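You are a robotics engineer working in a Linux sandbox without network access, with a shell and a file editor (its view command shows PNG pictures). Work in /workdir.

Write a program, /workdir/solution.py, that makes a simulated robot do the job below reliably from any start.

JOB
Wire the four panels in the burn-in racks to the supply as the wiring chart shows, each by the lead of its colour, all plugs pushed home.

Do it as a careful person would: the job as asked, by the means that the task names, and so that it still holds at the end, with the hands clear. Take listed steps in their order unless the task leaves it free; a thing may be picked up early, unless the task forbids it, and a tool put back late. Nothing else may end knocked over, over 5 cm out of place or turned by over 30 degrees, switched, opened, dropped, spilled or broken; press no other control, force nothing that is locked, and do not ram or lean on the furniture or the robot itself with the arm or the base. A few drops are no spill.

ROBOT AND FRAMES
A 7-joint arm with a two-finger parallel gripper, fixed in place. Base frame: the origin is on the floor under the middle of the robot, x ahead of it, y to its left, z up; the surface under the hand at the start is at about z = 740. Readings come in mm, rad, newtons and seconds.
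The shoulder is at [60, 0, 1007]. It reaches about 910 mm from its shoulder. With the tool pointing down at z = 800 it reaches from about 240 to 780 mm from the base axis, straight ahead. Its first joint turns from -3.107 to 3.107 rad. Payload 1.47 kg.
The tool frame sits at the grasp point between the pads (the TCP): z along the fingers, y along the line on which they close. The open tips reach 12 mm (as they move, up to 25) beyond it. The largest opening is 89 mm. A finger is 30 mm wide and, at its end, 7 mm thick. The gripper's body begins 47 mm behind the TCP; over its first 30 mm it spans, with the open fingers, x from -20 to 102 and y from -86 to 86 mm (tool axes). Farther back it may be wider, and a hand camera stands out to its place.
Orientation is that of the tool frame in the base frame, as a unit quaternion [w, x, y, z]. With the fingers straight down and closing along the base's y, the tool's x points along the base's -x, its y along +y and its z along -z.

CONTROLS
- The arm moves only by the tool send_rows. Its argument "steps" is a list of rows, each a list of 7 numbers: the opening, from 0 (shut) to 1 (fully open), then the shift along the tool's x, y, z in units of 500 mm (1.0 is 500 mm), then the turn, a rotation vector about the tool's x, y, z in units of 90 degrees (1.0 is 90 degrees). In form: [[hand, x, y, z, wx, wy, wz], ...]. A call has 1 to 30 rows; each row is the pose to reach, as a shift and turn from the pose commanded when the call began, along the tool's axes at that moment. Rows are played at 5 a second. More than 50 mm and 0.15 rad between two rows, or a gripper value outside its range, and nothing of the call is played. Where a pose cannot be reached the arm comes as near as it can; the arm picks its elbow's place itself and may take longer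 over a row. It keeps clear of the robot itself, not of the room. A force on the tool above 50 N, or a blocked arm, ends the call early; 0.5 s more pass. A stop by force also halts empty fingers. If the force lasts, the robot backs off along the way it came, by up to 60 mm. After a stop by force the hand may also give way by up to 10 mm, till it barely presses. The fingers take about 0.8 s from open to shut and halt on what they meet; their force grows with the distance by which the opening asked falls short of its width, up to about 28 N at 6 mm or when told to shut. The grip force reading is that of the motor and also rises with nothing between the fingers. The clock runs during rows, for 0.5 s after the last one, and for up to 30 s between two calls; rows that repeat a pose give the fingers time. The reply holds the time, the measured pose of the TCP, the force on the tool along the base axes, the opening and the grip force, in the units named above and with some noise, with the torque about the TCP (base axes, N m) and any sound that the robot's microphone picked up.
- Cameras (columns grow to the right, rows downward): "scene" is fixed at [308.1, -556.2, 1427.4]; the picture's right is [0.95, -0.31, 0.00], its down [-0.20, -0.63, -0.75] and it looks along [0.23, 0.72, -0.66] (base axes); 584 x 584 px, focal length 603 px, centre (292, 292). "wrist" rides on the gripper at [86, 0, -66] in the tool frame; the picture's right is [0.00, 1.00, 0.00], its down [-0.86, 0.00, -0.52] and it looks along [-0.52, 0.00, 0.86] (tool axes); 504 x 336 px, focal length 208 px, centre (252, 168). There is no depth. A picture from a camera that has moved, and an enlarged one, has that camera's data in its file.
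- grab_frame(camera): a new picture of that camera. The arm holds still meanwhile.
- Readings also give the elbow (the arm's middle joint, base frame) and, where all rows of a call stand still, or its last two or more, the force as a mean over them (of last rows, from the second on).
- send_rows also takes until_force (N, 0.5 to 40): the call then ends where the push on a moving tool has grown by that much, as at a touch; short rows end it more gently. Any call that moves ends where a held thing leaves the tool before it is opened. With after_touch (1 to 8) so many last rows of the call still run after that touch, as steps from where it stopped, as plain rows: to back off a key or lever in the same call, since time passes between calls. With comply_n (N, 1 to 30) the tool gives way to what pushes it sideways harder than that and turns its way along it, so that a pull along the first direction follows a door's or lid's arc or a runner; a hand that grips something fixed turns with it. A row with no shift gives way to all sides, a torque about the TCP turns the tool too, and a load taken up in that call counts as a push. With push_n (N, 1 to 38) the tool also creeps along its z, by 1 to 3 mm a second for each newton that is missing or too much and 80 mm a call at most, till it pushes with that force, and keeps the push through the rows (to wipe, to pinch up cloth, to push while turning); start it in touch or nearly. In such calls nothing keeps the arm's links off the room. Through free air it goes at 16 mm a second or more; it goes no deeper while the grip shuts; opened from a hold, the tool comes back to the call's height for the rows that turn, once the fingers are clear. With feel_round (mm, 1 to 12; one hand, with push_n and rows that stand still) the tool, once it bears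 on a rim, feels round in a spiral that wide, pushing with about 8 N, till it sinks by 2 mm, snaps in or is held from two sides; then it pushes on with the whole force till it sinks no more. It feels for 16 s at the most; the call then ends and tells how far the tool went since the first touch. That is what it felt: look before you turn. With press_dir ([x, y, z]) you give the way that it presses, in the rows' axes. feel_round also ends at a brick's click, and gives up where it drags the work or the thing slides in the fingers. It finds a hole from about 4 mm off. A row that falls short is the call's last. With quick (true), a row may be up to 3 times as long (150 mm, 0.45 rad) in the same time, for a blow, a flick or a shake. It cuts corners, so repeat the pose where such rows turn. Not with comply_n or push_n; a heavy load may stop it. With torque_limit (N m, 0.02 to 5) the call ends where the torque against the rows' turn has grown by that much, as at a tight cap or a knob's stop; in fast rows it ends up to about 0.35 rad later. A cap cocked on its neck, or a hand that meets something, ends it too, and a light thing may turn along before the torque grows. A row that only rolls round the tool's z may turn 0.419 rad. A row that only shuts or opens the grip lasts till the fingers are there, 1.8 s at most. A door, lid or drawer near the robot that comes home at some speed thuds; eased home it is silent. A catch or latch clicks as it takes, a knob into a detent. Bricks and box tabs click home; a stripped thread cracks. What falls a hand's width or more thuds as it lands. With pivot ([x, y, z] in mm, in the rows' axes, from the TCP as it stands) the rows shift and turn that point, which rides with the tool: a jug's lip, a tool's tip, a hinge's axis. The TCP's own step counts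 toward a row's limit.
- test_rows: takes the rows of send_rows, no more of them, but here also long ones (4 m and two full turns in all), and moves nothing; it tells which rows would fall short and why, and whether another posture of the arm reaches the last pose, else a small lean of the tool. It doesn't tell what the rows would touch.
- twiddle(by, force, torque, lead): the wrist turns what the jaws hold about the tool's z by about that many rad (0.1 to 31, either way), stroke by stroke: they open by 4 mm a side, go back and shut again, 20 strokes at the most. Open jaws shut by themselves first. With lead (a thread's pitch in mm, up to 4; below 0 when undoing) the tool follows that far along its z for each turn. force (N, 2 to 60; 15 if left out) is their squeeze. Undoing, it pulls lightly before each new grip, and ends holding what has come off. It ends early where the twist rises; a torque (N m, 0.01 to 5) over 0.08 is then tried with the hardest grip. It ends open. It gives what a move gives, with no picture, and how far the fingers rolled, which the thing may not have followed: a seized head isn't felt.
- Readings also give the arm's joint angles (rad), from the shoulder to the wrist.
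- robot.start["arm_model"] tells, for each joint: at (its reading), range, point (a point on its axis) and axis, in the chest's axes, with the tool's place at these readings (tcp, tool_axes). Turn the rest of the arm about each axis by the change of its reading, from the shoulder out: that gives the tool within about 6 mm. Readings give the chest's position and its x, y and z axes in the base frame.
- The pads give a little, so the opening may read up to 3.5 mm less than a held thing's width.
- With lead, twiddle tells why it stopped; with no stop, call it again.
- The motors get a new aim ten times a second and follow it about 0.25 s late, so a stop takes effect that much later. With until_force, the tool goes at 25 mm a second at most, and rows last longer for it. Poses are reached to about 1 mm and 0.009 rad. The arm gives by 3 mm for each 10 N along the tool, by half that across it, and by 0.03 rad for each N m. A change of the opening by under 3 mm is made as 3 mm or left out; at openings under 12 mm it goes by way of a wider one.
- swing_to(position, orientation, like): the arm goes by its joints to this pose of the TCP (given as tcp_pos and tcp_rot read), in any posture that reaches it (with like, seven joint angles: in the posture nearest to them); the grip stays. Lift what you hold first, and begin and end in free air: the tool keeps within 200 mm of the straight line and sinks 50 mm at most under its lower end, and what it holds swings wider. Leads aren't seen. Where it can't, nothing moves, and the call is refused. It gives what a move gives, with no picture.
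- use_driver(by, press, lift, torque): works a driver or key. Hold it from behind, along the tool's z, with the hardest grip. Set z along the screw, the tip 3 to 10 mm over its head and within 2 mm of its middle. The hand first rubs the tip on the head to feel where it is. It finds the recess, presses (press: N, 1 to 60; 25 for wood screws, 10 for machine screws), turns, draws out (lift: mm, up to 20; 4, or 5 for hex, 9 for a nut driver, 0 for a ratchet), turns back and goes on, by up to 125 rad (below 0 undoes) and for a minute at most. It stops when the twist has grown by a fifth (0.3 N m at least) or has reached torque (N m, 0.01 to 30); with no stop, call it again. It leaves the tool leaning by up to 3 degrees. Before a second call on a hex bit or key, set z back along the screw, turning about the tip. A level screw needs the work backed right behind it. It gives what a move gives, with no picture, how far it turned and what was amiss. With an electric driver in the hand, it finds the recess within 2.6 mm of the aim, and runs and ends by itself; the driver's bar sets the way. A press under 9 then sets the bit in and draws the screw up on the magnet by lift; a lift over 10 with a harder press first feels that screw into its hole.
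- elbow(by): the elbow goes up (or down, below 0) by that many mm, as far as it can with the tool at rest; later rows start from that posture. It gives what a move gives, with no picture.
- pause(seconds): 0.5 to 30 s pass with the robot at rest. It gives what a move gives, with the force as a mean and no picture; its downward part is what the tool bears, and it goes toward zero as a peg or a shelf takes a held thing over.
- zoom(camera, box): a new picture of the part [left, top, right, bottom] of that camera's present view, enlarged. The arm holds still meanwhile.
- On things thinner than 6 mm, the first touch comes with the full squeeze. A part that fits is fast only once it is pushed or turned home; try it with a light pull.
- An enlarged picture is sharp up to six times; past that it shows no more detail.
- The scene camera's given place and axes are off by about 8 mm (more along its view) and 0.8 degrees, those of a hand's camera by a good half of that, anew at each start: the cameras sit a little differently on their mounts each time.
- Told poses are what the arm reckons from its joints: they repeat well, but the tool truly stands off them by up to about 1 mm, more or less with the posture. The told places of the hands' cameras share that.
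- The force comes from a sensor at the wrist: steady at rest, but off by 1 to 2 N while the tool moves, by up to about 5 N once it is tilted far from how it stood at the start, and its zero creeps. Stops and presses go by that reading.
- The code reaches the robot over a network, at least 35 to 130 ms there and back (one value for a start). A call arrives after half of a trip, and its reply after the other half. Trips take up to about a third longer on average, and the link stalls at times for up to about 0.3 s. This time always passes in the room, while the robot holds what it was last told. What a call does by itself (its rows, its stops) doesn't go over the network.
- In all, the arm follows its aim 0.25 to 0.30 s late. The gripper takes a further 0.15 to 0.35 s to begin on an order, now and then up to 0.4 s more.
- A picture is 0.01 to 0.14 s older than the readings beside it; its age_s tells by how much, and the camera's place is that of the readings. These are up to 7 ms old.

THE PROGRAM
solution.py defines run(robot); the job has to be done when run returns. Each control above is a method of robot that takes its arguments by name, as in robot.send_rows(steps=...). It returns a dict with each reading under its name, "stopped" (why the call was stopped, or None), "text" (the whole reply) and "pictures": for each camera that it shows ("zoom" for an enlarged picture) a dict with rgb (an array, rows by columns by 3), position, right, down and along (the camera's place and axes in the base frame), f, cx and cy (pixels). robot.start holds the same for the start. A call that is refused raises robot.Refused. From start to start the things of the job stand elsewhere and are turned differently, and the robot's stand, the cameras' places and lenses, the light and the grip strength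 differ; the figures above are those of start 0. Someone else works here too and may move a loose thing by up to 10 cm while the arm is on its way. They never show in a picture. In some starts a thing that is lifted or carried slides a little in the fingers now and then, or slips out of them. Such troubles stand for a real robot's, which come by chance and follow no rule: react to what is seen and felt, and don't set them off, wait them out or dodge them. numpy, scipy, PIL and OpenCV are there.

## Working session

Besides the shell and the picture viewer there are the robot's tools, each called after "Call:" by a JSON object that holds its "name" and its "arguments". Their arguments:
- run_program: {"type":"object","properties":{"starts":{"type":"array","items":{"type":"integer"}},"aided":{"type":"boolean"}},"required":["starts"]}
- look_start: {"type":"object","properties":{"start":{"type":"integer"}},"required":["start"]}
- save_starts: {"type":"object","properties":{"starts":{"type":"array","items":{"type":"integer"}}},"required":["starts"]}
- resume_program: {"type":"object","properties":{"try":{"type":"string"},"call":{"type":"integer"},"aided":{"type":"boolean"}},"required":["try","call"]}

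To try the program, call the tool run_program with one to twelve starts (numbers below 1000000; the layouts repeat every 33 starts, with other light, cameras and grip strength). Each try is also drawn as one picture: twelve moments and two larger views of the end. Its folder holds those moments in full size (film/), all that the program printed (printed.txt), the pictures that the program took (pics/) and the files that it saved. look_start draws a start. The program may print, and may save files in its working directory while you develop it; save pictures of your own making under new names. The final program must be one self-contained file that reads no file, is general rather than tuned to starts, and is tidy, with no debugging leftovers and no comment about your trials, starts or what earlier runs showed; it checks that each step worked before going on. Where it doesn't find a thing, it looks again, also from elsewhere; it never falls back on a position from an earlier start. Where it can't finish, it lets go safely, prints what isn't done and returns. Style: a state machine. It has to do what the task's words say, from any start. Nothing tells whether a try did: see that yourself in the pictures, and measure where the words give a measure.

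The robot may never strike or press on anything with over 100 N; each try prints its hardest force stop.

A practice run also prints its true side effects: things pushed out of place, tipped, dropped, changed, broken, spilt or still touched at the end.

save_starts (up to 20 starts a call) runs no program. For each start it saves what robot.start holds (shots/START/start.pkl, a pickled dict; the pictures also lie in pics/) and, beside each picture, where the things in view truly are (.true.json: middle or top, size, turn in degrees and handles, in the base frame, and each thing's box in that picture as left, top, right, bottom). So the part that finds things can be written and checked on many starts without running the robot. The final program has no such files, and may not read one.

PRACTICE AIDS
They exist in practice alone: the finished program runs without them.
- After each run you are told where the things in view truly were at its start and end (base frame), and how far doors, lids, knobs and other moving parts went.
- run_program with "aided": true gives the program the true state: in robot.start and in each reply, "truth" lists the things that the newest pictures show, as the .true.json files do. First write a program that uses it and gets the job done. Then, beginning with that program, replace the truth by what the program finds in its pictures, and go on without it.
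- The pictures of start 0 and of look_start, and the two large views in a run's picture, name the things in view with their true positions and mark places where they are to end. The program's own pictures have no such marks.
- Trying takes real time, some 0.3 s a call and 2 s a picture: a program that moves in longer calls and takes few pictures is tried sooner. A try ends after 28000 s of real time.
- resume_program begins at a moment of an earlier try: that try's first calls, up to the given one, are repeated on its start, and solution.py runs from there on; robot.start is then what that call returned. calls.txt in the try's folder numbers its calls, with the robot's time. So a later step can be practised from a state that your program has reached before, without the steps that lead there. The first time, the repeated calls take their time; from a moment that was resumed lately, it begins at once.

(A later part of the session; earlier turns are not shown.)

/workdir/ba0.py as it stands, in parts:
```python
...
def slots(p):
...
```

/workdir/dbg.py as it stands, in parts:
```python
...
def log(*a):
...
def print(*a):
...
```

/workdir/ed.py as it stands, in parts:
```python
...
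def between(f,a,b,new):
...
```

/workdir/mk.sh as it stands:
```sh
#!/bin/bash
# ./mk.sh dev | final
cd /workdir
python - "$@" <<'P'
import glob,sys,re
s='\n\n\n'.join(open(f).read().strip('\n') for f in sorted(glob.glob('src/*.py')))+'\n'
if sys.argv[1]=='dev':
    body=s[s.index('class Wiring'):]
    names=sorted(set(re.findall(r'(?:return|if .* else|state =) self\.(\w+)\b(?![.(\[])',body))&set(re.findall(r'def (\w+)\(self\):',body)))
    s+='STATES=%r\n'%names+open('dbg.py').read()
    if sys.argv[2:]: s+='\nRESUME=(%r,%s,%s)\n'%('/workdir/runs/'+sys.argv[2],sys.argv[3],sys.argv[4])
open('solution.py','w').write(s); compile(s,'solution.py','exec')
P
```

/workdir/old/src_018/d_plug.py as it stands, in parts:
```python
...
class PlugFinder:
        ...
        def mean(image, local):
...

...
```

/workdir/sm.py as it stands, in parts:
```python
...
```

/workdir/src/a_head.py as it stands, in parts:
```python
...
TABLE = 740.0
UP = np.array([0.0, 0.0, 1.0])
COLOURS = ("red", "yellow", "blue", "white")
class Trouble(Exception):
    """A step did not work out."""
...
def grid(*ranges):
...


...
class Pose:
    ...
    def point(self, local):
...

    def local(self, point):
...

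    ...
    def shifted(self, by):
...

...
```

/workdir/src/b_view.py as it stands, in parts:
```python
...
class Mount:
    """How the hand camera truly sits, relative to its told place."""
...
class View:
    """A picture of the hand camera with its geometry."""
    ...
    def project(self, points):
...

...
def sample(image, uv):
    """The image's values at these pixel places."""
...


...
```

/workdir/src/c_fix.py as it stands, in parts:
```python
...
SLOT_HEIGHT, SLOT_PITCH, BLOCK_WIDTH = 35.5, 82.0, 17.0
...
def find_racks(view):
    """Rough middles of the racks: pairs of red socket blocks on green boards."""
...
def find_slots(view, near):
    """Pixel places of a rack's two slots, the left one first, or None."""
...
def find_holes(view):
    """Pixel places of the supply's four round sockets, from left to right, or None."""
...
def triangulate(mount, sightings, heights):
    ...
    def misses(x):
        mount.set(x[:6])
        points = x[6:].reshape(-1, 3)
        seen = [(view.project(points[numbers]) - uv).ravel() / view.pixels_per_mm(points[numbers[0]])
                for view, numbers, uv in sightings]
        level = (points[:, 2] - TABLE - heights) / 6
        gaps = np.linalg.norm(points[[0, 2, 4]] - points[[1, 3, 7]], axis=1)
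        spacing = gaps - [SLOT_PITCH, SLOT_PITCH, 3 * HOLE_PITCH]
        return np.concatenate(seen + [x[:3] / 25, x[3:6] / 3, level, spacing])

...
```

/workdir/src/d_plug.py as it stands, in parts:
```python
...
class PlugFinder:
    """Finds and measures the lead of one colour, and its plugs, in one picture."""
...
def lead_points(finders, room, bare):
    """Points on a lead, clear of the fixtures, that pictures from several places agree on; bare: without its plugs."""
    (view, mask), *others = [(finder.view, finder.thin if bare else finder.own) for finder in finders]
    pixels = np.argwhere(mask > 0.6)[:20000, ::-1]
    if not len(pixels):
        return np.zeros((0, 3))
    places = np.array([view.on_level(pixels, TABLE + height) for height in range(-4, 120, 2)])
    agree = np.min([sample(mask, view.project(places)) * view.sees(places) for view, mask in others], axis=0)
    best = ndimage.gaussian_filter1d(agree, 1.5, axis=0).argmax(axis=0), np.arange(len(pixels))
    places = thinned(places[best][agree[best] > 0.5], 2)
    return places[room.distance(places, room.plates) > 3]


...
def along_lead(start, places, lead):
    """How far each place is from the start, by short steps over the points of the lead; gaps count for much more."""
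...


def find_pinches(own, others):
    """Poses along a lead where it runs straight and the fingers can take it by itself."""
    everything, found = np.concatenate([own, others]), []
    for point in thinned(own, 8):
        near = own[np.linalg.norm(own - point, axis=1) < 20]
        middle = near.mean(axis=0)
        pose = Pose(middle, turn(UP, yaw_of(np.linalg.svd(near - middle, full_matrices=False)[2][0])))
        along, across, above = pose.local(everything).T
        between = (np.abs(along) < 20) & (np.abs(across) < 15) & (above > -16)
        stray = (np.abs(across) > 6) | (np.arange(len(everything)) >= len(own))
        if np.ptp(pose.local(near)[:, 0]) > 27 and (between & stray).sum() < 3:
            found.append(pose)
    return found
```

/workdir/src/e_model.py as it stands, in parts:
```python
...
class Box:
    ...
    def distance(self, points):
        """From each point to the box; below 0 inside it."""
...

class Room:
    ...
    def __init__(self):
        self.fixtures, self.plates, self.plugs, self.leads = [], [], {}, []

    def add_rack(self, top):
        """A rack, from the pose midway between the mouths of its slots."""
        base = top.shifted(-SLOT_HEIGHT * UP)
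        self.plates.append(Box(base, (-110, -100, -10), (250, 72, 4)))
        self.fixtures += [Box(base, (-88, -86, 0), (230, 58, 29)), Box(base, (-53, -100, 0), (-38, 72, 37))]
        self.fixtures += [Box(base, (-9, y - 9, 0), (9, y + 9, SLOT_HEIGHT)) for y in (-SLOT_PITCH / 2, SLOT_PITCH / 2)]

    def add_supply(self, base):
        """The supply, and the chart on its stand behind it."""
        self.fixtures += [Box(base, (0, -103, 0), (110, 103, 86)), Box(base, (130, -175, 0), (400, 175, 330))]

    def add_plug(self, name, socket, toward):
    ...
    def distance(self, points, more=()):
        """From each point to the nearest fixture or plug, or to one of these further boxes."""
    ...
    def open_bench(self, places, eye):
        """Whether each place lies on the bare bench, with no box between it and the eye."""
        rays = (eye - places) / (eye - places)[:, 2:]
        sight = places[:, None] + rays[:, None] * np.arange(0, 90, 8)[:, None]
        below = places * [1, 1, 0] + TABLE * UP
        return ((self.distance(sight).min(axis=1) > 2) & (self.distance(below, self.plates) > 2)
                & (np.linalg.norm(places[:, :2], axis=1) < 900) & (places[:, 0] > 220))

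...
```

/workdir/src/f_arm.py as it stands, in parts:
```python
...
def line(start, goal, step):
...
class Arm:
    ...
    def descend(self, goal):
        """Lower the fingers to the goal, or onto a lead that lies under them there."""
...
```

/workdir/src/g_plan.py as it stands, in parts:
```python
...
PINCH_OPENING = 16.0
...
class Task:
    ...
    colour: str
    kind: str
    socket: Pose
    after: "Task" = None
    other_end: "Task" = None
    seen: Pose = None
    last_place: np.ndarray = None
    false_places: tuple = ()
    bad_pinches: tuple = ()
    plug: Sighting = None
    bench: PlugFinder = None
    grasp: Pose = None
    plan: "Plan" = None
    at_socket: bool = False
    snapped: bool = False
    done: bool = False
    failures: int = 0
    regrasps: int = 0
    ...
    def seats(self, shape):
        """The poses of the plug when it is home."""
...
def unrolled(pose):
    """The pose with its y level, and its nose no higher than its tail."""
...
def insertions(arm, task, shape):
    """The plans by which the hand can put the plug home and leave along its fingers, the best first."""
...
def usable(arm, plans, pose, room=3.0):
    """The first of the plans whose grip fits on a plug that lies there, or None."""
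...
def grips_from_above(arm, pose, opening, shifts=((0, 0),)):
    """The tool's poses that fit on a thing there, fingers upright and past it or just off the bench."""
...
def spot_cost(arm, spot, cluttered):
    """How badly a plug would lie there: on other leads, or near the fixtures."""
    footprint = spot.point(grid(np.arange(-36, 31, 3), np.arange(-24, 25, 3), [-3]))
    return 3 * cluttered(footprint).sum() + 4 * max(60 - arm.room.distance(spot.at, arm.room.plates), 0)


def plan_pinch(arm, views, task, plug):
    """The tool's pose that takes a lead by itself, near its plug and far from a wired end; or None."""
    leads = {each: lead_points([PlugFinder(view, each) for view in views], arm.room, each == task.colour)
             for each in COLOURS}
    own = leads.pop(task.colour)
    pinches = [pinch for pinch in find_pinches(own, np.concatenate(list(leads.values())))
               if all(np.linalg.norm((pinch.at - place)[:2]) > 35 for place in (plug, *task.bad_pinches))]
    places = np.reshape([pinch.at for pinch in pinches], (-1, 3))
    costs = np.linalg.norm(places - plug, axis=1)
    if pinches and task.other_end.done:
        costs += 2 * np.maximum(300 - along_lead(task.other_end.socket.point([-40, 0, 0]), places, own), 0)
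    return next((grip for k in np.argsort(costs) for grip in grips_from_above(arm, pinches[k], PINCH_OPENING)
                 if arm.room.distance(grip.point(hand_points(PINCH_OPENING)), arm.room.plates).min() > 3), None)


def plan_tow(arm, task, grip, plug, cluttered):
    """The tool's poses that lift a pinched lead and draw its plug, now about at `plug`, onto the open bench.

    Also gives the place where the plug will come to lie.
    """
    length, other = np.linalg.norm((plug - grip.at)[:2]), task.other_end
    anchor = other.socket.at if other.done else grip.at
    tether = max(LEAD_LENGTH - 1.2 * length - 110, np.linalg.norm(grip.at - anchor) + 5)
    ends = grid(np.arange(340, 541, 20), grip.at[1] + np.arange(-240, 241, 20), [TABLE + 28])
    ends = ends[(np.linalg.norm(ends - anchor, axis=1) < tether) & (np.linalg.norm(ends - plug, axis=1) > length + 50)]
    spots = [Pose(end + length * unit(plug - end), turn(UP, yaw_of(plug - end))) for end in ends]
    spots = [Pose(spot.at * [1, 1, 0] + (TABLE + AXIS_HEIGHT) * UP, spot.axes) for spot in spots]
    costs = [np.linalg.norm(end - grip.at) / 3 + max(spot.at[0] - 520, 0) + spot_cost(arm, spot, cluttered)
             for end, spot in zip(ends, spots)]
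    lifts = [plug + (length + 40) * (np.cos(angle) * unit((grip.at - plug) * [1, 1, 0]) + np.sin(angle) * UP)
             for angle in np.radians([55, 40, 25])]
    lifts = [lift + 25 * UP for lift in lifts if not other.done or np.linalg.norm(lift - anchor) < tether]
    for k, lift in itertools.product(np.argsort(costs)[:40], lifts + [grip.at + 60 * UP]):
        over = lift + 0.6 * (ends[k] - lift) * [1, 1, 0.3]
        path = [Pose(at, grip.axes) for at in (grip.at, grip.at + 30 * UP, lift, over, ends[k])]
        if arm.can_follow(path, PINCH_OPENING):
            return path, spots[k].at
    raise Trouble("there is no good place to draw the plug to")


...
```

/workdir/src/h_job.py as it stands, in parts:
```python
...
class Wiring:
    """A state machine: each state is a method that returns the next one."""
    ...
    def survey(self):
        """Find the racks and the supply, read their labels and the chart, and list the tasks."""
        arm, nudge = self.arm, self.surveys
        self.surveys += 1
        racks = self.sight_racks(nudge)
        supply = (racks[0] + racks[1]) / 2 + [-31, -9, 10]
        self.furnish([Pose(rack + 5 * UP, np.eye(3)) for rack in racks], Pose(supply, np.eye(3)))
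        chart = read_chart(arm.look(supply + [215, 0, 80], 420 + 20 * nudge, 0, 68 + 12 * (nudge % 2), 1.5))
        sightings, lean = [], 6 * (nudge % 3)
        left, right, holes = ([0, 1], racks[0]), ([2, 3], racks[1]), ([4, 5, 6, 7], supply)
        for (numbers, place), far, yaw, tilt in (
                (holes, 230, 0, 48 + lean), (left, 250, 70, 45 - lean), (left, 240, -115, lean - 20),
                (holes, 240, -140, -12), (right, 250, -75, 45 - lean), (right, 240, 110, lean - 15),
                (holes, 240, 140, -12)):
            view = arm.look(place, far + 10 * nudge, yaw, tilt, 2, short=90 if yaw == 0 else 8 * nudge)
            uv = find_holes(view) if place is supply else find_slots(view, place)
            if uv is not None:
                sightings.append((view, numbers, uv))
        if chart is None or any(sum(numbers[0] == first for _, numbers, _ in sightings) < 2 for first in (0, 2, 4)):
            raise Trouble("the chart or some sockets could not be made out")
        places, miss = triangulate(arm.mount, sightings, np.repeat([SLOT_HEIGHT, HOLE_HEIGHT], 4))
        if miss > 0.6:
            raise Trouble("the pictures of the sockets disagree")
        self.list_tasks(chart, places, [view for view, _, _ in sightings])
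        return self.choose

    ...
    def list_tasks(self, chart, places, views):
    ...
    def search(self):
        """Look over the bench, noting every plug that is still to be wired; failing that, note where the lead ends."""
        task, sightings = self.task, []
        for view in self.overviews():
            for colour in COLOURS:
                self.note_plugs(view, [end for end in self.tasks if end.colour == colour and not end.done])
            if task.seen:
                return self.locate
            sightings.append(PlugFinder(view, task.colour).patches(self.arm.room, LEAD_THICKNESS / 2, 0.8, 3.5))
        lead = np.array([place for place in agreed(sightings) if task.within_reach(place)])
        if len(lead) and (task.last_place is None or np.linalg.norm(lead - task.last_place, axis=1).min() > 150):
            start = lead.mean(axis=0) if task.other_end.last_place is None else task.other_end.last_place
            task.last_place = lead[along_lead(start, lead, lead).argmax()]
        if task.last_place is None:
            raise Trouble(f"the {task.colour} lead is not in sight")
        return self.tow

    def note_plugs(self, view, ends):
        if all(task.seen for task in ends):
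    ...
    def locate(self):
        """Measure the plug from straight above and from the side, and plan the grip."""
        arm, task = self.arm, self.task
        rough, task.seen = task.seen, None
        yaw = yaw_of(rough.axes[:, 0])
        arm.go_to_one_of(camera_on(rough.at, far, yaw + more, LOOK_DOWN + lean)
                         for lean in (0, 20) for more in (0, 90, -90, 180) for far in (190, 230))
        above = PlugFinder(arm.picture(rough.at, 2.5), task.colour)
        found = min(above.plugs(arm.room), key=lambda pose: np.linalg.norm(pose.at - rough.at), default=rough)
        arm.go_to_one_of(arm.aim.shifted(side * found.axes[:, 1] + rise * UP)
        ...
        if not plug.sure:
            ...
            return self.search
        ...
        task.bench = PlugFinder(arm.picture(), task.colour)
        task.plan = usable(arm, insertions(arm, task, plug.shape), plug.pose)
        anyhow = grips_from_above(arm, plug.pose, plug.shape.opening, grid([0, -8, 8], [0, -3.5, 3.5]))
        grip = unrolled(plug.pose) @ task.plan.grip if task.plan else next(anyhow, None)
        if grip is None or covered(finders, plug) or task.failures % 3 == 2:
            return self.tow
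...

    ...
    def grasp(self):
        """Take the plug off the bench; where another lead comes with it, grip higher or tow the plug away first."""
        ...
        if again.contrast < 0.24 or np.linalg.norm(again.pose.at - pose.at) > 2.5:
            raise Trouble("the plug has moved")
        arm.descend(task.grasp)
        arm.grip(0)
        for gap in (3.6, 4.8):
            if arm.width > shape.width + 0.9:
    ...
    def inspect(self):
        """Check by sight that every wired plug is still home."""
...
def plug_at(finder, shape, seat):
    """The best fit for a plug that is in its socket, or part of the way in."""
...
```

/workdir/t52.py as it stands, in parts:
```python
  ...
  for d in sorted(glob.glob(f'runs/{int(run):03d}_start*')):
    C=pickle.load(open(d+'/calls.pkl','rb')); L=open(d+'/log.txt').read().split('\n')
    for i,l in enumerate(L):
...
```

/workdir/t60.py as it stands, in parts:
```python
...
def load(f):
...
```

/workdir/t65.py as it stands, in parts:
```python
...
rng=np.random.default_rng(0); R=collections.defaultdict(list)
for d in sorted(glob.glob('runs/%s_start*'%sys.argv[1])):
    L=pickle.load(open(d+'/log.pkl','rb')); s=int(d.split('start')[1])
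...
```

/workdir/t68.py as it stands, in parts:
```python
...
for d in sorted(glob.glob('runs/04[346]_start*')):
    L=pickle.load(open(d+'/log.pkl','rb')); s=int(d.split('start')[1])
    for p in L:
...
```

View /workdir/v/a.png

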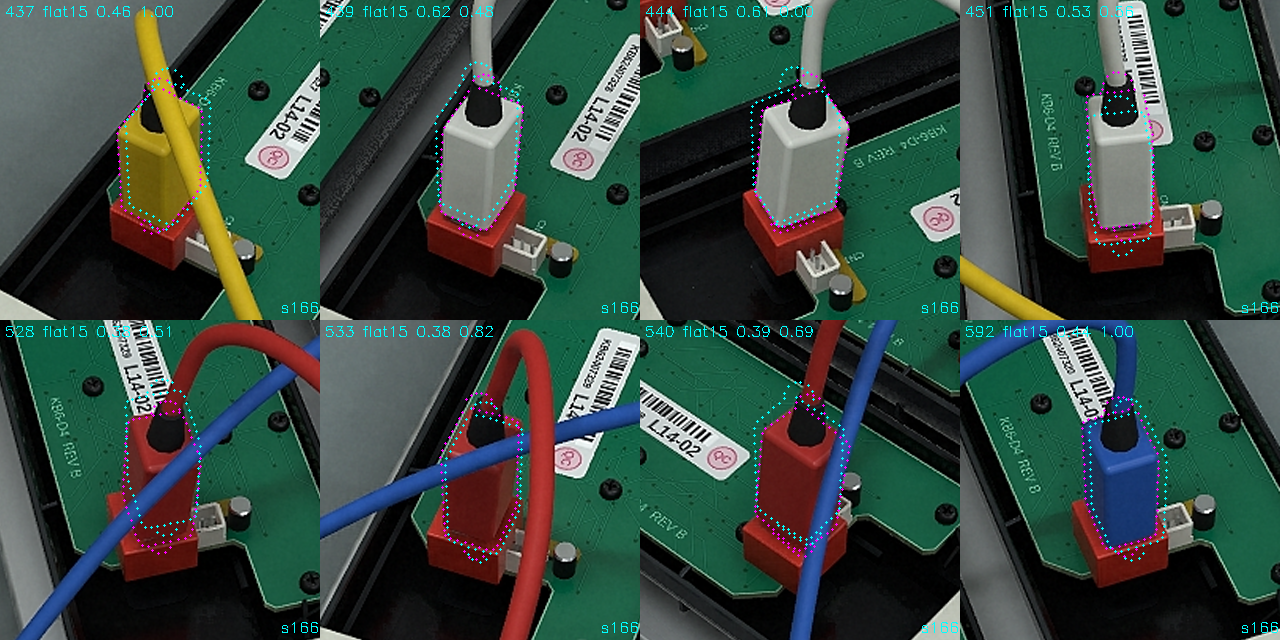

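```bash
cd /workdir && ./mk.sh final && cat > t69.py <<'P'
from t60 import *
import pickle,sys,inspect
src=inspect.getsource(S.triangulate)
def tri(w):
    ns=dict(vars(S)); exec(src.replace('heights) / 6','heights) / %g'%w),ns); return ns['triangulate']
WS=(6,3,1.5,0.7); T={w:tri(w) for w in WS}
class R: pass
S.print=lambda *a:None
rows=[]
for d in sorted(sum((glob.glob('runs/%s_start*'%r) for r in sys.argv[2:]),[])):
    L=pickle.load(open(d+'/log.pkl','rb')); s=int(d.split('start')[1]); calls=pickle.load(open(d+'/calls.pkl','rb'))
    row={'s':s}
    for w in WS:
        m=S.Mount(); vs=[S.View(p,m) for p in L[:9]]; racks=sorted(S.find_racks(vs[0]),key=lambda r:-r[1]); sg=[]
        for v,k in zip(vs[2:],'hllhrrh'):
            uv=S.find_holes(v) if k=='h' else S.find_slots(v,racks[0 if k=='l' else 1])
            if uv is not None: sg.append((v,{'h':[4,5,6,7],'l':[0,1],'r':[2,3]}[k],uv))
        pl,miss=T[w](m,sg,np.repeat([S.SLOT_HEIGHT,S.HOLE_HEIGHT],4))
        W=S.Wiring.__new__(S.Wiring); W.arm=R(); W.list_tasks([('A','yellow','3'),('B','white','1'),('C','red','4'),('D','blue','2')],pl,vs[2:])
        outs={}
        for p in L:
            if p['tag']!='inspect' or not p.get('fits'): continue
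            t=min(W.tasks,key=lambda t:np.linalg.norm(t.seats(t.shape)[0].at-p['fits'][0][2]))
            if t.name in outs: continue
            seat=t.seats(t.shape)[0]; r=S.plug_at(S.PlugFinder(S.View(p,m),t.colour),t.shape,seat); outs[t.name]=(t.kind,-seat.local(r.pose.at)[0])
        # told tool pose when each round plug was let go, against the hole
        dz=[]
        for i,c in enumerate(calls):
            if c[1]=='release' and calls[i-1][1]!='release' and calls[i-1][4]:
                at=np.array(calls[i-1][4]['tcp_pos']); t=min(W.tasks,key=lambda t:np.linalg.norm((t.socket.at-at)[:2]))
                if t.kind=='round': dz.append((at-t.socket.at)[1:])
        row[w]=(pl[:,2].mean()-777.75,miss,np.mean([o for k,o in outs.values() if k=='flat']),np.mean([o for k,o in outs.values() if k=='round']),*np.median(dz,axis=0))
    rows.append(row); del L
pickle.dump(rows,open(sys.argv[1],'wb'))
P
(python t69.py r1.pkl 049 046 & python t69.py r2.pkl 044 043; wait); python - <<'P'
import pickle,numpy as np
np.set_printoptions(precision=2,suppress=True,linewidth=200)
R=pickle.load(open('r1.pkl','rb'))+pickle.load(open('r2.pkl','rb'))
print('z miss flatout roundout holeY holeZ')
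for w in (6,3,1.5,0.7):
    a=np.array([r[w] for r in R]); print(w,'mean',a.mean(0),'sd',a.std(0),'max miss %.2f'%a[:,1].max(),'166:',[np.array(r[w]) for r in R if r['s']==166][0],'corr z/out %.2f z/holeZ %.2f'%(np.corrcoef(a[:,0],a[:,2])[0,1],np.corrcoef(a[:,0],a[:,5])[0,1]))
P
```

```text
z miss flatout roundout holeY holeZ
6 mean [-0.18  0.12 -0.28 -0.06 -0.07 20.3 ] sd [0.94 0.06 0.94 0.36 0.71 0.96] max miss 0.29 166: [-2.43  0.2   2.78  0.58  0.36 20.9 ] corr z/out -0.72 z/holeZ -0.67
3 mean [-0.09  0.14 -0.39 -0.   -0.05 20.24] sd [0.45 0.07 0.74 0.42 0.71 0.77] max miss 0.35 166: [-1.04  0.27  1.58  1.05  0.46 19.91] corr z/out -0.54 z/holeZ -0.44
1.5 mean [-0.04  0.16 -0.41  0.   -0.05 20.19] sd [0.18 0.08 0.71 0.45 0.71 0.69] max miss 0.42 166: [-0.38  0.33  1.23  1.34  0.5  19.23] corr z/out -0.44 z/holeZ -0.13
0.7 mean [-0.01  0.18 -0.36  0.   -0.04 20.15] sd [0.04 0.1  0.68 0.41 0.71 0.69] max miss 0.49 166: [-0.09  0.36  1.06  1.23  0.59 18.7 ] corr z/out -0.40 z/holeZ 0.30
```

```bash
cd /workdir && cat > t70.py <<'P'
from t60 import *
import pickle,cv2
L=pickle.load(open('runs/049_start53/log.pkl','rb')); m=S.Mount(); m.error=S.Pose(*L[-1]['mount'])
def top(p,c,xs,ys,z):
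    v=S.View(p,m); X,Y=np.meshgrid(np.arange(xs[1],xs[0],-0.5),np.arange(ys[1],ys[0],-0.5),indexing='ij')
    im=S.sample(v.rgb,v.project(np.stack([X+c[0],Y+c[1],0*X+740+z],-1)))[...,::-1].astype(np.uint8).copy()
    for x in range(-120,121,20):
        r=int((xs[1]-x)*2); cv2.line(im,(0,r),(6,r),(0,255,255)); cv2.putText(im,str(x),(8,r+4),0,0.35,(0,255,255))
    for y in range(-140,141,20):
        r=int((ys[1]-y)*2); cv2.line(im,(r,0),(r,6),(0,255,255)); cv2.putText(im,str(y),(r-10,16),0,0.35,(0,255,255))
    return im
by={p['n']:p for p in L}
R=(685.5,-216);Lf=(685.5,394);Su=(655,80)
a=np.hstack([top(L[6],R,(-130,-50),(-120,100),8),top(by[181],R,(-130,-50),(-120,100),8),top(L[3],Lf,(-130,-50),(-120,100),8)])
b=np.hstack([top(L[6],R,(-130,-50),(-120,100),2),top(by[181],R,(-130,-50),(-120,100),2),top(L[7],R,(-130,-50),(-120,100),8)])
c=np.hstack([top(L[5],Su,(-20,100),(-150,70),4),top(L[8],Su,(-20,100),(-70,150),4),top(by[178],Su,(-20,100),(-150,70),4)])
cv2.imwrite('v/a.png',np.vstack([a,b,c]))
P
python t70.py
```

```text
(no output)
```

View /workdir/v/a.png

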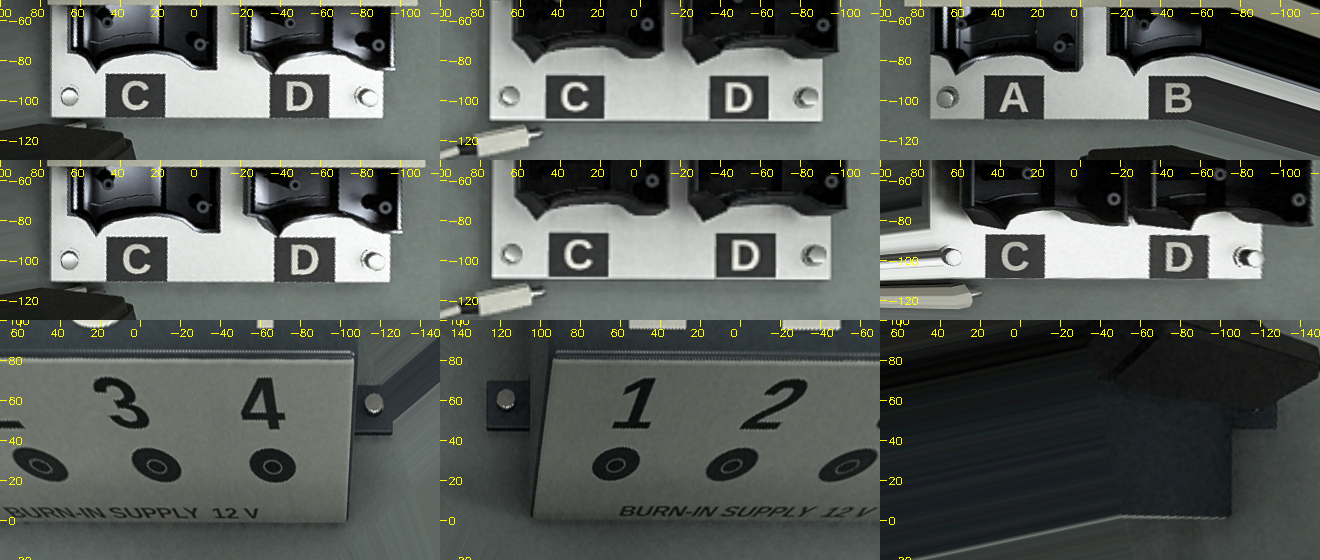

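```bash
cd /workdir && rm -rf old/src_049 && cp -r src old/src_049 && python - <<'P'
def sub(p,a,b):
    s=open(p).read(); assert s.count(a)==1,(a,s.count(a)); open(p,'w').write(s.replace(a,b))
sub('src/c_fix.py','level = (points[:, 2] - TABLE - heights) / 6','level = (points[:, 2] - TABLE - heights) / 2')
sub('src/h_job.py','if miss > 0.6:','if miss > 0.7:')
# room
sub('src/e_model.py','self.fixtures, self.plates, self.plugs, self.leads = [], [], {}, []','self.fixtures, self.plugs, self.leads = [], {}, []')
sub('src/e_model.py','''        """A rack, from the pose midway between the mouths of its slots."""
        base = top.shifted(-SLOT_HEIGHT * UP)
        self.plates.append(Box(base, (-110, -100, -10), (250, 72, 4)))
''','''        """A rack (plate, screws, cradles, bar and sockets), from the pose midway between the mouths of its slots."""
        base = top.shifted(-SLOT_HEIGHT * UP)
        self.fixtures += [Box(base, (-108.5, -91.5, -10), (250, 74.5, 8))]
        self.fixtures += [Box(base, (-102, y - 4, 0), (-94, y + 4, 13)) for y in (-83, 65)]
''')
sub('src/e_model.py','''        """The supply, and the chart on its stand behind it."""
        self.fixtures += [Box(base, (0, -103, 0), (110, 103, 86)), Box(base, (130, -175, 0), (400, 175, 330))]
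''','''        """The supply with its feet, and the chart on its stand behind it."""
        self.fixtures += [Box(base, (0, -103, 0), (110, 103, 86)), Box(base, (45, -126, 0), (68, 126, 8)),
                          Box(base, (130, -175, 0), (400, 175, 330))]
''')
sub('src/e_model.py','''(self.distance(below, self.plates) > 2)''','''(self.distance(below) > 2)''')
sub('src/d_plug.py','return places[room.distance(places, room.plates) > 3]','return places[room.distance(places) > 3]')
sub('src/g_plan.py','arm.room.distance(spot.at, arm.room.plates)','arm.room.distance(spot.at)')
# pinches
sub('src/d_plug.py','''    """Poses along a lead where it runs straight and the fingers can take it by itself."""''',
 '''    """Poses along a lead where it runs straight, each with whether the fingers would take another lead with it."""''')
sub('src/d_plug.py','''        stray = (np.abs(across) > 6) | (np.arange(len(everything)) >= len(own))
        if np.ptp(pose.local(near)[:, 0]) > 27 and (between & stray).sum() < 3:
            found.append(pose)
''','''        if np.ptp(pose.local(near)[:, 0]) > 27 and (between & (np.abs(across) > 6))[:len(own)].sum() < 3:
            found.append((pose, between[len(own):].sum() > 2))
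''')
s=open('src/g_plan.py').read()
a=s.index('def plan_pinch'); b=s.index('def plan_tow')
s=s[:a]+'''def plan_grasp(arm, task):
    """The plan and the tool's pose for taking the plug, other than by a grip that has failed; each may be None.

    A plug that is taken without a plan has to be laid down elsewhere.
    """
    pose, shape = task.plug.pose, task.plug.shape
    plan = usable(arm, insertions(arm, task, shape), pose)
    direct = [(plan, unrolled(pose) @ plan.grip)] if plan else []
    anyhow = grips_from_above(arm, pose, shape.opening, grid([0, -8, 8, -15, -22], [0, -3.5, 3.5]))
    return next(((plan, grip) for plan, grip in itertools.chain(direct, ((None, grip) for grip in anyhow))
                 if all(np.linalg.norm((grip.at - place)[:2]) > 5 for place in task.bad_grips)), (None, None))


def plan_pinch(arm, views, task, plug):
    """The tool's pose that takes a lead near its plug, far from a wired end and if it can by itself; or None."""
    leads = {each: lead_points([PlugFinder(view, each) for view in views], arm.room, each == task.colour)
             for each in COLOURS}
    own = leads.pop(task.colour)
    pinches = [(pinch, shared) for pinch, shared in find_pinches(own, np.concatenate(list(leads.values())))
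               if all(np.linalg.norm((pinch.at - place)[:2]) > 35 for place in (plug, *task.bad_pinches))]
    places = np.reshape([pinch.at for pinch, _ in pinches], (-1, 3))
    costs = np.linalg.norm(places - plug, axis=1) + [220 * shared for _, shared in pinches]
    if pinches and task.other_end.done:
        costs += 2 * np.maximum(300 - along_lead(task.other_end.socket.point([-40, 0, 0]), places, own), 0)
    return next((grip for k in np.argsort(costs) for grip in grips_from_above(arm, pinches[k][0], PINCH_OPENING)), None)


'''+s[b:]
open('src/g_plan.py','w').write(s)
sub('src/g_plan.py','''    bad_pinches: tuple = ()
''','''    bad_grips: tuple = ()
    bad_pinches: tuple = ()
''')
sub('src/h_job.py','''        task.plan = usable(arm, insertions(arm, task, plug.shape), plug.pose)
        anyhow = grips_from_above(arm, plug.pose, plug.shape.opening, grid([0, -8, 8], [0, -3.5, 3.5]))
        grip = unrolled(plug.pose) @ task.plan.grip if task.plan else next(anyhow, None)
''','''        task.plan, grip = plan_grasp(arm, task)
''')
sub('src/h_job.py','''            raise Trouble("the plug has moved")
        arm.descend(task.grasp)
''','''            raise Trouble("the plug has moved")
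        task.bad_grips = (task.grasp.at, *task.bad_grips[:3])
        arm.descend(task.grasp)
''')
sub('src/h_job.py','''            return self.tow
        if task.plan is None or not''','''            return self.tow
        task.bad_grips = ()
        if task.plan is None or not''')
P
grep -n plates src/* dbg.py; awk 'length>120{print FILENAME": "FNR}' src/*; sed -n '/^_pt=plan_tow/,/^_so=/p' dbg.py; ./mk.sh final; cat rp.py | head -40
```

```text
_pt=plan_tow
def plan_tow(arm,task,grip,plug,cl):
    log('   pinch',grip.at,'plug',plug); r=_pt(arm,task,grip,plug,cl); log('   to',r[0][-1].at,r[1]); return r
_pl=plan_lay_down
def plan_lay_down(*a):
    r=_pl(*a); log('   lay',r[0].at,round(yaw_of(r[0].axes[:,0])),len(r[1])); return r
_cov=covered
def covered(f,p):
    r=_cov(f,p)
    if r: log('   covered')
    return r
_cr=crowded
def crowded(f,p):
    r=_cr(f,p)
    if r: log('   crowded')
    return r
_grip=Arm.grip
def grip(s,o):
    _grip(s,o)
    if o==0 and W.robot.tag in('grasp','regrasp'): log('      shut',s.width,'tips %.1f'%(s.pose.point(hand_points(20))[:,2].min()-TABLE))
    if o==0 and W.robot.tag=='tow': log('   pinched',s.width,s.pose.at,W.robot.last['grasp_force'])
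Arm.grip=grip

_press=Arm.press
def press(s,target,way,most):
    if most==26: log('      felt',pdiff(W.task.plan.seat,s.pose@W.held),s.sounds)
    r=_press(s,target,way,most); log('      press'+'2'*(most==26),pdiff(W.task.plan.seat,s.pose@W.held),r); return r
Arm.press=press
_so=Wiring.sticks_out
"""replay(run,start,upto,src=None) -> namespace, W : feeds the recorded replies to the program up to a call"""
import pickle,glob,numpy as np
class Halt(BaseException): pass
def replay(run,start,upto,current=False):
    d=f'runs/{run:03d}_start{start}'
    src=open(d+'/solution.py').read().split('STATES=')[0] if not current else ''.join(open(f).read() for f in sorted(glob.glob('src/*.py')))
    import types,sys
    mod=types.ModuleType('sol'); sys.modules['sol']=mod; ns=mod.__dict__; exec(compile(src,'sol.py','exec'),ns)
    calls=pickle.load(open(d+'/calls.pkl','rb')); pics={}
    for p in pickle.load(open(d+'/log.pkl','rb')): pics.setdefault(p['n'],[]).append(p)
    class R:
        class Refused(Exception): pass
        def __init__(s):
            s.i=0
            s.start=pickle.load(open(f'shots/{start}/start.pkl','rb')) if glob.glob(f'shots/{start}/start.pkl') else None
        def __getattr__(s,name):
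            def call(**k):
                n,tag,nm,kk,r=calls[s.i]
                if n>upto: raise Halt()
                s.i+=1
                assert nm==name,(n,nm,name)
                if r is None: raise s.Refused('x')
                r=dict(r); r['pictures']={('zoom' if name=='zoom' else 'wrist'):p for p in pics.get(n,[])}
                return r
            return call
    W=ns['Wiring'](R())
    try: W.run()
    except Halt: pass
    return ns,W
```

```bash
cd /workdir && ./mk.sh dev
```

```text
(no output)
```

Call:
{"name": "run_program", "arguments": {"starts": [53,86,57,55,166,168,206,211], "aided": true}}

```text
start 53: the program ran to its end; ended at 596 s after 428 calls; force stops 0; side effects: none; picture: runs/050_start53/film.png
truly, at the start (base frame, mm): red test lead middle [435.0, 20.0, 742.0]; flat red plug middle [413.0, -240.0, 746.0], turned -108.0 degrees; round red plug middle [456.0, 281.0, 746.0], turned -2.0 degrees; yellow test lead middle [477.0, 219.0, 743.0]; flat yellow plug middle [477.0, 478.0, 746.0], turned -104.0 degrees; round yellow plug middle [489.0, -40.0, 746.0], turned 14.0 degrees; blue test lead middle [553.0, -55.0, 742.0]; flat blue plug middle [536.0, -316.0, 746.0], turned -109.0 degrees; round blue plug middle [570.0, 206.0, 746.0], turned -2.0 degrees; white test lead middle [510.0, 108.0, 743.0]; flat white plug middle [457.0, 362.0, 746.0], turned -70.0 degrees; round white plug middle [565.0, -148.0, 747.0], turned -20.0 degrees
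truly, at the end (base frame, mm): red test lead middle [570.0, -120.0, 785.0]; flat red plug middle [685.0, -175.0, 789.0], turned 89.0 degrees; round red plug middle [642.0, 8.0, 780.0], turned -84.0 degrees; yellow test lead middle [599.0, 252.0, 788.0]; flat yellow plug middle [685.0, 435.0, 789.0], turned 90.0 degrees; round yellow plug middle [642.0, 56.0, 780.0], turned 95.0 degrees; blue test lead middle [600.0, -83.0, 784.0]; flat blue plug middle [685.0, -257.0, 789.0], turned 89.0 degrees; round blue plug middle [642.0, 104.0, 780.0], turned -88.0 degrees; white test lead middle [592.0, 231.0, 810.0]; flat white plug middle [685.0, 353.0, 789.0], turned -90.0 degrees; round white plug middle [642.0, 152.0, 780.0], turned -89.0 degrees
done 8 fails [0, 0, 1, 0, 0, 0, 0, 1] calls 428 clock 596.3 cpu 31

start 86: the program ran to its end; ended at 585 s after 430 calls; force stops 0; side effects: none; picture: runs/050_start86/film.png
truly, at the start (base frame, mm): red test lead middle [435.0, 20.0, 742.0]; flat red plug middle [413.0, -240.0, 746.0], turned -108.0 degrees; round red plug middle [456.0, 281.0, 746.0], turned -2.0 degrees; yellow test lead middle [477.0, 219.0, 743.0]; flat yellow plug middle [477.0, 478.0, 746.0], turned -104.0 degrees; round yellow plug middle [489.0, -40.0, 746.0], turned 14.0 degrees; blue test lead middle [553.0, -56.0, 742.0]; flat blue plug middle [536.0, -316.0, 746.0], turned -109.0 degrees; round blue plug middle [570.0, 206.0, 746.0], turned -2.0 degrees; white test lead middle [510.0, 108.0, 743.0]; flat white plug middle [457.0, 362.0, 746.0], turned -70.0 degrees; round white plug middle [565.0, -148.0, 747.0], turned -20.0 degrees
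truly, at the end (base frame, mm): red test lead middle [571.0, -124.0, 784.0]; flat red plug middle [685.0, -175.0, 789.0], turned 90.0 degrees; round red plug middle [642.0, 8.0, 780.0], turned -85.0 degrees; yellow test lead middle [600.0, 252.0, 788.0]; flat yellow plug middle [686.0, 435.0, 789.0], turned 90.0 degrees; round yellow plug middle [642.0, 56.0, 780.0], turned 100.0 degrees; blue test lead middle [598.0, -85.0, 784.0]; flat blue plug middle [685.0, -257.0, 789.0], turned 90.0 degrees; round blue plug middle [642.0, 104.0, 780.0], turned -85.0 degrees; white test lead middle [592.0, 230.0, 809.0]; flat white plug middle [685.0, 353.0, 789.0], turned -89.0 degrees; round white plug middle [642.0, 152.0, 780.0], turned 78.0 degrees
done 8 fails [0, 0, 1, 0, 0, 0, 0, 1] calls 430 clock 585.4 cpu 31

start 57: the program ran to its end; ended at 919 s after 667 calls; force stops 0; side effects: none; picture: runs/050_start57/film.png
truly, at the start (base frame, mm): red test lead middle [419.0, 86.0, 742.0]; flat red plug middle [460.0, -171.0, 746.0], turned -97.0 degrees; round red plug middle [378.0, 345.0, 746.0], turned 11.0 degrees; yellow test lead middle [566.0, 236.0, 742.0]; round yellow plug middle [584.0, -25.0, 746.0], turned 5.0 degrees; blue test lead middle [540.0, 97.0, 744.0]; flat blue plug middle [529.0, -162.0, 746.0], turned -22.0 degrees; round blue plug middle [564.0, 358.0, 747.0], turned -147.0 degrees; white test lead middle [527.0, 183.0, 742.0]; flat white plug middle [509.0, 441.0, 746.0], turned -91.0 degrees; round white plug middle [548.0, -77.0, 746.0], turned 8.0 degrees
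truly, at the end (base frame, mm): red test lead middle [600.0, -91.0, 813.0]; flat red plug middle [685.0, -125.0, 789.0], turned -91.0 degrees; round red plug middle [642.0, 58.0, 780.0], turned -84.0 degrees; yellow test lead middle [601.0, 305.0, 791.0]; flat yellow plug middle [685.0, 485.0, 789.0], turned 90.0 degrees; round yellow plug middle [642.0, 106.0, 780.0], turned 97.0 degrees; blue test lead middle [606.0, -5.0, 808.0]; flat blue plug middle [685.0, -204.0, 791.0], turned 90.0 degrees; round blue plug middle [642.0, 154.0, 780.0], turned -78.0 degrees; white test lead middle [599.0, 258.0, 833.0]; flat white plug middle [685.0, 403.0, 789.0], turned 90.0 degrees; round white plug middle [642.0, 202.0, 780.0], turned 99.0 degrees
done 8 fails [0, 1, 0, 0, 0, 4, 0, 1] calls 667 clock 918.6 cpu 55

start 55: the program ran to its end; ended at 718 s after 495 calls; force stops 0; side effects: none; picture: runs/050_start55/film.png
truly, at the start (base frame, mm): red test lead middle [582.0, 14.0, 742.0]; flat red plug middle [535.0, -242.0, 746.0], turned 112.0 degrees; round red plug middle [627.0, 272.0, 746.0], turned -8.0 degrees; yellow test lead middle [477.0, 197.0, 742.0]; flat yellow plug middle [513.0, 455.0, 746.0], turned -151.0 degrees; round yellow plug middle [441.0, -63.0, 746.0], turned -7.0 degrees; blue test lead middle [489.0, 59.0, 742.0]; flat blue plug middle [471.0, -201.0, 746.0], turned -130.0 degrees; round blue plug middle [508.0, 321.0, 746.0], turned -3.0 degrees; white test lead middle [561.0, 170.0, 742.0]; flat white plug middle [566.0, 431.0, 746.0], turned 130.0 degrees; round white plug middle [529.0, -88.0, 746.0], turned -17.0 degrees
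truly, at the end (base frame, mm): red test lead middle [593.0, 9.0, 791.0]; flat red plug middle [685.0, -125.0, 789.0], turned 89.0 degrees; round red plug middle [642.0, 58.0, 780.0], turned -91.0 degrees; yellow test lead middle [609.0, 294.0, 801.0]; flat yellow plug middle [685.0, 485.0, 789.0], turned 91.0 degrees; round yellow plug middle [642.0, 106.0, 780.0], turned 101.0 degrees; blue test lead middle [598.0, -36.0, 797.0]; flat blue plug middle [685.0, -207.0, 789.0], turned 89.0 degrees; round blue plug middle [642.0, 153.0, 780.0], turned -78.0 degrees; white test lead middle [599.0, 243.0, 798.0]; flat white plug middle [685.0, 403.0, 789.0], turned 91.0 degrees; round white plug middle [642.0, 201.0, 780.0], turned 93.0 degrees
done 8 fails [0, 0, 0, 1, 0, 1, 0, 1] calls 495 clock 717.8 cpu 36

start 166: the program ran to its end; ended at 1372 s after 944 calls; force stops 0; side effects: none; picture: runs/050_start166/film.png
truly, at the start (base frame, mm): red test lead middle [425.0, 108.0, 742.0]; flat red plug middle [464.0, -150.0, 746.0], turned -97.0 degrees; round red plug middle [386.0, 368.0, 746.0], turned 10.0 degrees; yellow test lead middle [495.0, 115.0, 742.0]; flat yellow plug middle [495.0, 376.0, 746.0], turned -136.0 degrees; round yellow plug middle [495.0, -147.0, 746.0], turned 1.0 degrees; blue test lead middle [558.0, -59.0, 742.0]; flat blue plug middle [498.0, -312.0, 746.0], turned -102.0 degrees; round blue plug middle [623.0, 195.0, 746.0], turned -12.0 degrees; white test lead middle [557.0, 95.0, 743.0]; flat white plug middle [567.0, 356.0, 746.0], turned -131.0 degrees; round white plug middle [554.0, -167.0, 746.0], turned -22.0 degrees
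truly, at the end (base frame, mm): red test lead middle [602.0, -23.0, 826.0]; flat red plug middle [685.0, -174.0, 790.0], turned 90.0 degrees; round red plug middle [642.0, 8.0, 780.0], turned -82.0 degrees; yellow test lead middle [624.0, 221.0, 794.0]; flat yellow plug middle [685.0, 433.0, 791.0], turned 90.0 degrees; round yellow plug middle [642.0, 55.0, 781.0], turned -89.0 degrees; blue test lead middle [613.0, -57.0, 795.0]; flat blue plug middle [685.0, -255.0, 790.0], turned 89.0 degrees; round blue plug middle [642.0, 104.0, 780.0], turned -88.0 degrees; white test lead middle [614.0, 206.0, 791.0]; flat white plug middle [685.0, 353.0, 790.0], turned 89.0 degrees; round white plug middle [642.0, 152.0, 780.0], turned 89.0 degrees
done 8 fails [3, 1, 3, 0, 3, 1, 3, 0] calls 944 clock 1371.7 cpu 83

start 168: the program ran to its end; ended at 611 s after 448 calls; force stops 0; side effects: none; picture: runs/050_start168/film.png
truly, at the start (base frame, mm): red test lead middle [438.0, 209.0, 742.0]; flat red plug middle [437.0, -52.0, 746.0], turned -94.0 degrees; round red plug middle [439.0, 471.0, 746.0], turned 3.0 degrees; yellow test lead middle [447.0, 118.0, 743.0]; flat yellow plug middle [395.0, 370.0, 746.0], turned -75.0 degrees; round yellow plug middle [466.0, -143.0, 746.0], turned 5.0 degrees; blue test lead middle [550.0, 79.0, 742.0]; flat blue plug middle [522.0, -180.0, 746.0], turned -113.0 degrees; round blue plug middle [578.0, 339.0, 746.0], turned -35.0 degrees; white test lead middle [568.0, 326.0, 742.0]; flat white plug middle [515.0, 581.0, 746.0], turned -95.0 degrees; round white plug middle [622.0, 69.0, 746.0], turned 14.0 degrees
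truly, at the end (base frame, mm): red test lead middle [584.0, 48.0, 790.0]; flat red plug middle [685.0, -75.0, 789.0], turned 90.0 degrees; round red plug middle [642.0, 108.0, 780.0], turned -88.0 degrees; yellow test lead middle [607.0, 344.0, 790.0]; flat yellow plug middle [685.0, 535.0, 789.0], turned 91.0 degrees; round yellow plug middle [642.0, 156.0, 780.0], turned 98.0 degrees; blue test lead middle [594.0, 12.0, 789.0]; flat blue plug middle [685.0, -157.0, 789.0], turned 90.0 degrees; round blue plug middle [642.0, 204.0, 779.0], turned -63.0 degrees; white test lead middle [605.0, 340.0, 787.0]; flat white plug middle [685.0, 453.0, 789.0], turned 91.0 degrees; round white plug middle [642.0, 252.0, 780.0], turned -90.0 degrees
done 8 fails [0, 0, 1, 0, 0, 0, 0, 1] calls 448 clock 611.4 cpu 35

start 206: the program ran to its end; ended at 768 s after 550 calls; force stops 0; side effects: none; picture: runs/050_start206/film.png
truly, at the start (base frame, mm): red test lead middle [461.0, 91.0, 742.0]; flat red plug middle [478.0, -169.0, 746.0], turned -102.0 degrees; round red plug middle [443.0, 353.0, 746.0], turned 6.0 degrees; yellow test lead middle [555.0, 288.0, 743.0]; flat yellow plug middle [496.0, 541.0, 746.0], turned -76.0 degrees; round yellow plug middle [614.0, 33.0, 746.0], turned 13.0 degrees; blue test lead middle [563.0, 44.0, 743.0]; flat blue plug middle [542.0, -216.0, 746.0], turned -116.0 degrees; round blue plug middle [585.0, 305.0, 746.0], turned -1.0 degrees; white test lead middle [559.0, 172.0, 743.0]; flat white plug middle [565.0, 431.0, 746.0], turned -122.0 degrees; round white plug middle [563.0, -89.0, 746.0], turned -14.0 degrees; wiring chart middle [885.0, 120.0, 908.0], turned -91.0 degrees
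truly, at the end (base frame, mm): red test lead middle [566.0, -66.0, 794.0]; flat red plug middle [685.0, -125.0, 789.0], turned 90.0 degrees; round red plug middle [642.0, 58.0, 780.0], turned -84.0 degrees; yellow test lead middle [642.0, 297.0, 784.0]; flat yellow plug middle [687.0, 485.0, 790.0], turned 89.0 degrees; round yellow plug middle [642.0, 106.0, 780.0], turned 89.0 degrees; blue test lead middle [594.0, -38.0, 791.0]; flat blue plug middle [685.0, -206.0, 789.0], turned 90.0 degrees; round blue plug middle [642.0, 154.0, 780.0], turned -83.0 degrees; white test lead middle [628.0, 296.0, 780.0]; flat white plug middle [685.0, 404.0, 789.0], turned 90.0 degrees; round white plug middle [642.0, 202.0, 780.0], turned -96.0 degrees
done 8 fails [4, 0, 1, 0, 0, 0, 0, 0] calls 550 clock 768.3 cpu 43

start 211: the program ran to its end; ended at 646 s after 469 calls; force stops 0; side effects: none; picture: runs/050_start211/film.png
truly, at the start (base frame, mm): red test lead middle [455.0, 160.0, 742.0]; flat red plug middle [454.0, -101.0, 746.0], turned -104.0 degrees; round red plug middle [423.0, 415.0, 746.0], turned 35.0 degrees; yellow test lead middle [494.0, 229.0, 743.0]; flat yellow plug middle [458.0, 485.0, 746.0], turned -91.0 degrees; round yellow plug middle [594.0, -3.0, 746.0], turned 18.0 degrees; blue test lead middle [494.0, 99.0, 743.0]; flat blue plug middle [493.0, -160.0, 746.0], turned -145.0 degrees; round blue plug middle [446.0, 353.0, 746.0], turned 4.0 degrees; white test lead middle [546.0, 29.0, 742.0]; flat white plug middle [567.0, 288.0, 746.0], turned -117.0 degrees; round white plug middle [523.0, -233.0, 746.0], turned -6.0 degrees
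truly, at the end (base frame, mm): red test lead middle [565.0, -64.0, 796.0]; flat red plug middle [685.0, -125.0, 789.0], turned 89.0 degrees; round red plug middle [642.0, 58.0, 780.0], turned -86.0 degrees; yellow test lead middle [605.0, 300.0, 786.0]; flat yellow plug middle [685.0, 485.0, 789.0], turned 90.0 degrees; round yellow plug middle [642.0, 106.0, 780.0], turned 94.0 degrees; blue test lead middle [606.0, -12.0, 790.0]; flat blue plug middle [685.0, -206.0, 789.0], turned 89.0 degrees; round blue plug middle [642.0, 154.0, 780.0], turned -79.0 degrees; white test lead middle [581.0, 268.0, 783.0]; flat white plug middle [685.0, 403.0, 789.0], turned 90.0 degrees; round white plug middle [642.0, 202.0, 780.0], turned 86.0 degrees
done 8 fails [0, 0, 0, 0, 0, 1, 0, 1] calls 469 clock 646.0 cpu 34
```

```bash
cd /workdir; python sm.py 050 57 166 206 55 | grep -v swing | cut -c1-130; grep -E "pinch |   to |pinched|   out .*panel" runs/050_start57/log.txt | cut -c1-110; echo; grep -E "pinch |   to |pinched|   out .*panel" runs/050_start166/log.txt | cut -c1-110
```

```text
== 55
  159 red4 LAY_DOWN
  259 whiteB TOW
  411 redC LAY_DOWN
   repeats {}
== 57
  84 blue2 TOW
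  258 whiteB TOW
  366 blueD #373 heard pop [-0.3, 0.1, 0.3]
  389 blueD !! inspect: the white lead to panel B is not home
  433 whiteB TOW
  511 whiteB LAY_DOWN
  584 redC LAY_DOWN
   repeats {'whiteB TOW': 3}
== 166
  84 blue2 TOW
  147 white1 #149 heard pop [-0.1, -0.6, -0.3]
  154 white1 !! grasp: the fingers closed to 0.0 mm
  165 white1 !! inspect: the yellow lead to channel 3 is not home
  193 yellow3 !! grasp: something is under the fingers
  244 yellow3 !! grasp: the fingers closed to 10.4 mm
  272 white1 LAY_DOWN
  286 white1 TOW
  347 yellow3 covered
  354 yellow3 TOW
  451 yellowA !! insert: the plug did not snap in
  474 yellowA LAY_DOWN
  494 blueD TOW
  536 blueD LAY_DOWN
  552 blueD TOW
  641 yellowA LAY_DOWN
  656 yellowA TOW
  737 whiteB LAY_DOWN
  842 redC !! inspect: the white lead to channel 1 is not home
  885 white1 REGRASP
   repeats {}
== 206
  48 yellow3 TOW
  48 yellow3 !! tow: there is no good place to draw the plug to
  101 yellow3 TOW
  157 yellow3 !! tow: the fingers missed the lead
  189 white1 LAY_DOWN
   repeats {'yellow3 TOW': 4}
   pinch [565.1 320.8 765.8] plug [565.2 356.3 747.7]
   to [440.  320.8 768. ] [473.7 330.4 746. ]
   pinched 5.5 [565.2 321.6 767.3] 26.1
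   pinch [490.1 145.8 765.8] plug [ 582.3 -107.7  751.7]
   to [480.  225.8 768. ] [559.1 -31.8 746. ]
   pinched 3.2 [490.  145.9 766.2] 28.1
   out yellow lead to panel A 0.0 [685.0, 485.0, 789.0]
   out white lead to panel B inf [641.0, 327.0, 747.0]
   out blue lead to panel D 0.0 [685.0, -206.0, 789.0]
   pinch [607.5 309.4 765.8] plug [641.5 324.8 747.2]
   to [480.  309.4 768. ] [516.9 312.9 746. ]
   pinched 2.9 [607.4 309.1 765.3] 28.2
   pinch [485.  301.7 765.8] plug [504.3 332.2 746. ]
   to [460.  261.7 768. ] [478.5 291.2 746. ]
   pinched 3.2 [484.6 301.6 766. ] 27.7
   out yellow lead to panel A 0.3940623654082175 [685.0, 485.0, 789.0]
   out white lead to panel B 0.0 [685.0, 403.0, 789.0]
   out blue lead to panel D 0.0 [685.0, -204.0, 791.0]
   out red lead to panel C 0.0 [685.0, -125.0, 789.0]

   pinch [580.4  25.2 765.8] plug [623.3 193.8 746. ]
   to [380.    5.2 768. ] [517.2 111.5 746. ]
   pinched 3.1 [580.4  25.6 766.1] 27.9
   pinch [480.  -76.1 773.9] plug [ 493.9 -140.1  749.6]
   to [480.  -16.1 768. ] [487.2 -80.4 746. ]
   pinched 2.9 [479.8 -76.1 774. ] 27.5
   pinch [569.4 -64.2 765.8] plug [607.8 -60.4 746. ]
   to [480.  -64.2 768. ] [518.1 -63.1 746. ]
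   pinched 3.1 [569.6 -64.2 766.2] 27.8
   pinch [ 612.7 -116.   765.8] plug [ 560.7 -194.3  748.1]
   to [480. -36. 768.] [ 522.4 -119.2  746. ]
   pinched 2.9 [ 612.4 -116.3  765.8] 27.0
   pinch [ 489.9 -184.6  765.8] plug [ 479.6 -218.9  746.8]
   to [ 520.  -144.6  768. ] [ 503.4 -175.1  746. ]
   pinched 5.7 [ 489.7 -184.4  766. ] 26.8
   pinch [489.1 334.6 768.1] plug [461.5 373.  746.3]
   to [520.  294.6 768. ] [492.4 331.6 746. ]
   pinched 2.9 [488.6 334.4 768.5] 27.6
   out yellow lead to panel A 2.5 [685.0, 433.0, 791.0]
   out white lead to panel B 0.9409618958103464 [685.0, 353.0, 790.0]
   out blue lead to panel D 0.7050259540089882 [685.0, -255.0, 790.0]
   out red lead to panel C 0.0 [685.0, -174.0, 790.0]
   out yellow lead to panel A 2.5 [685.0, 433.0, 791.0]
   out white lead to panel B 0.07763242667431307 [685.0, 353.0, 790.0]
   out blue lead to panel D 0.3556031322892749 [685.0, -255.0, 790.0]
   out red lead to panel C 0.0 [685.0, -174.0, 790.0]
```

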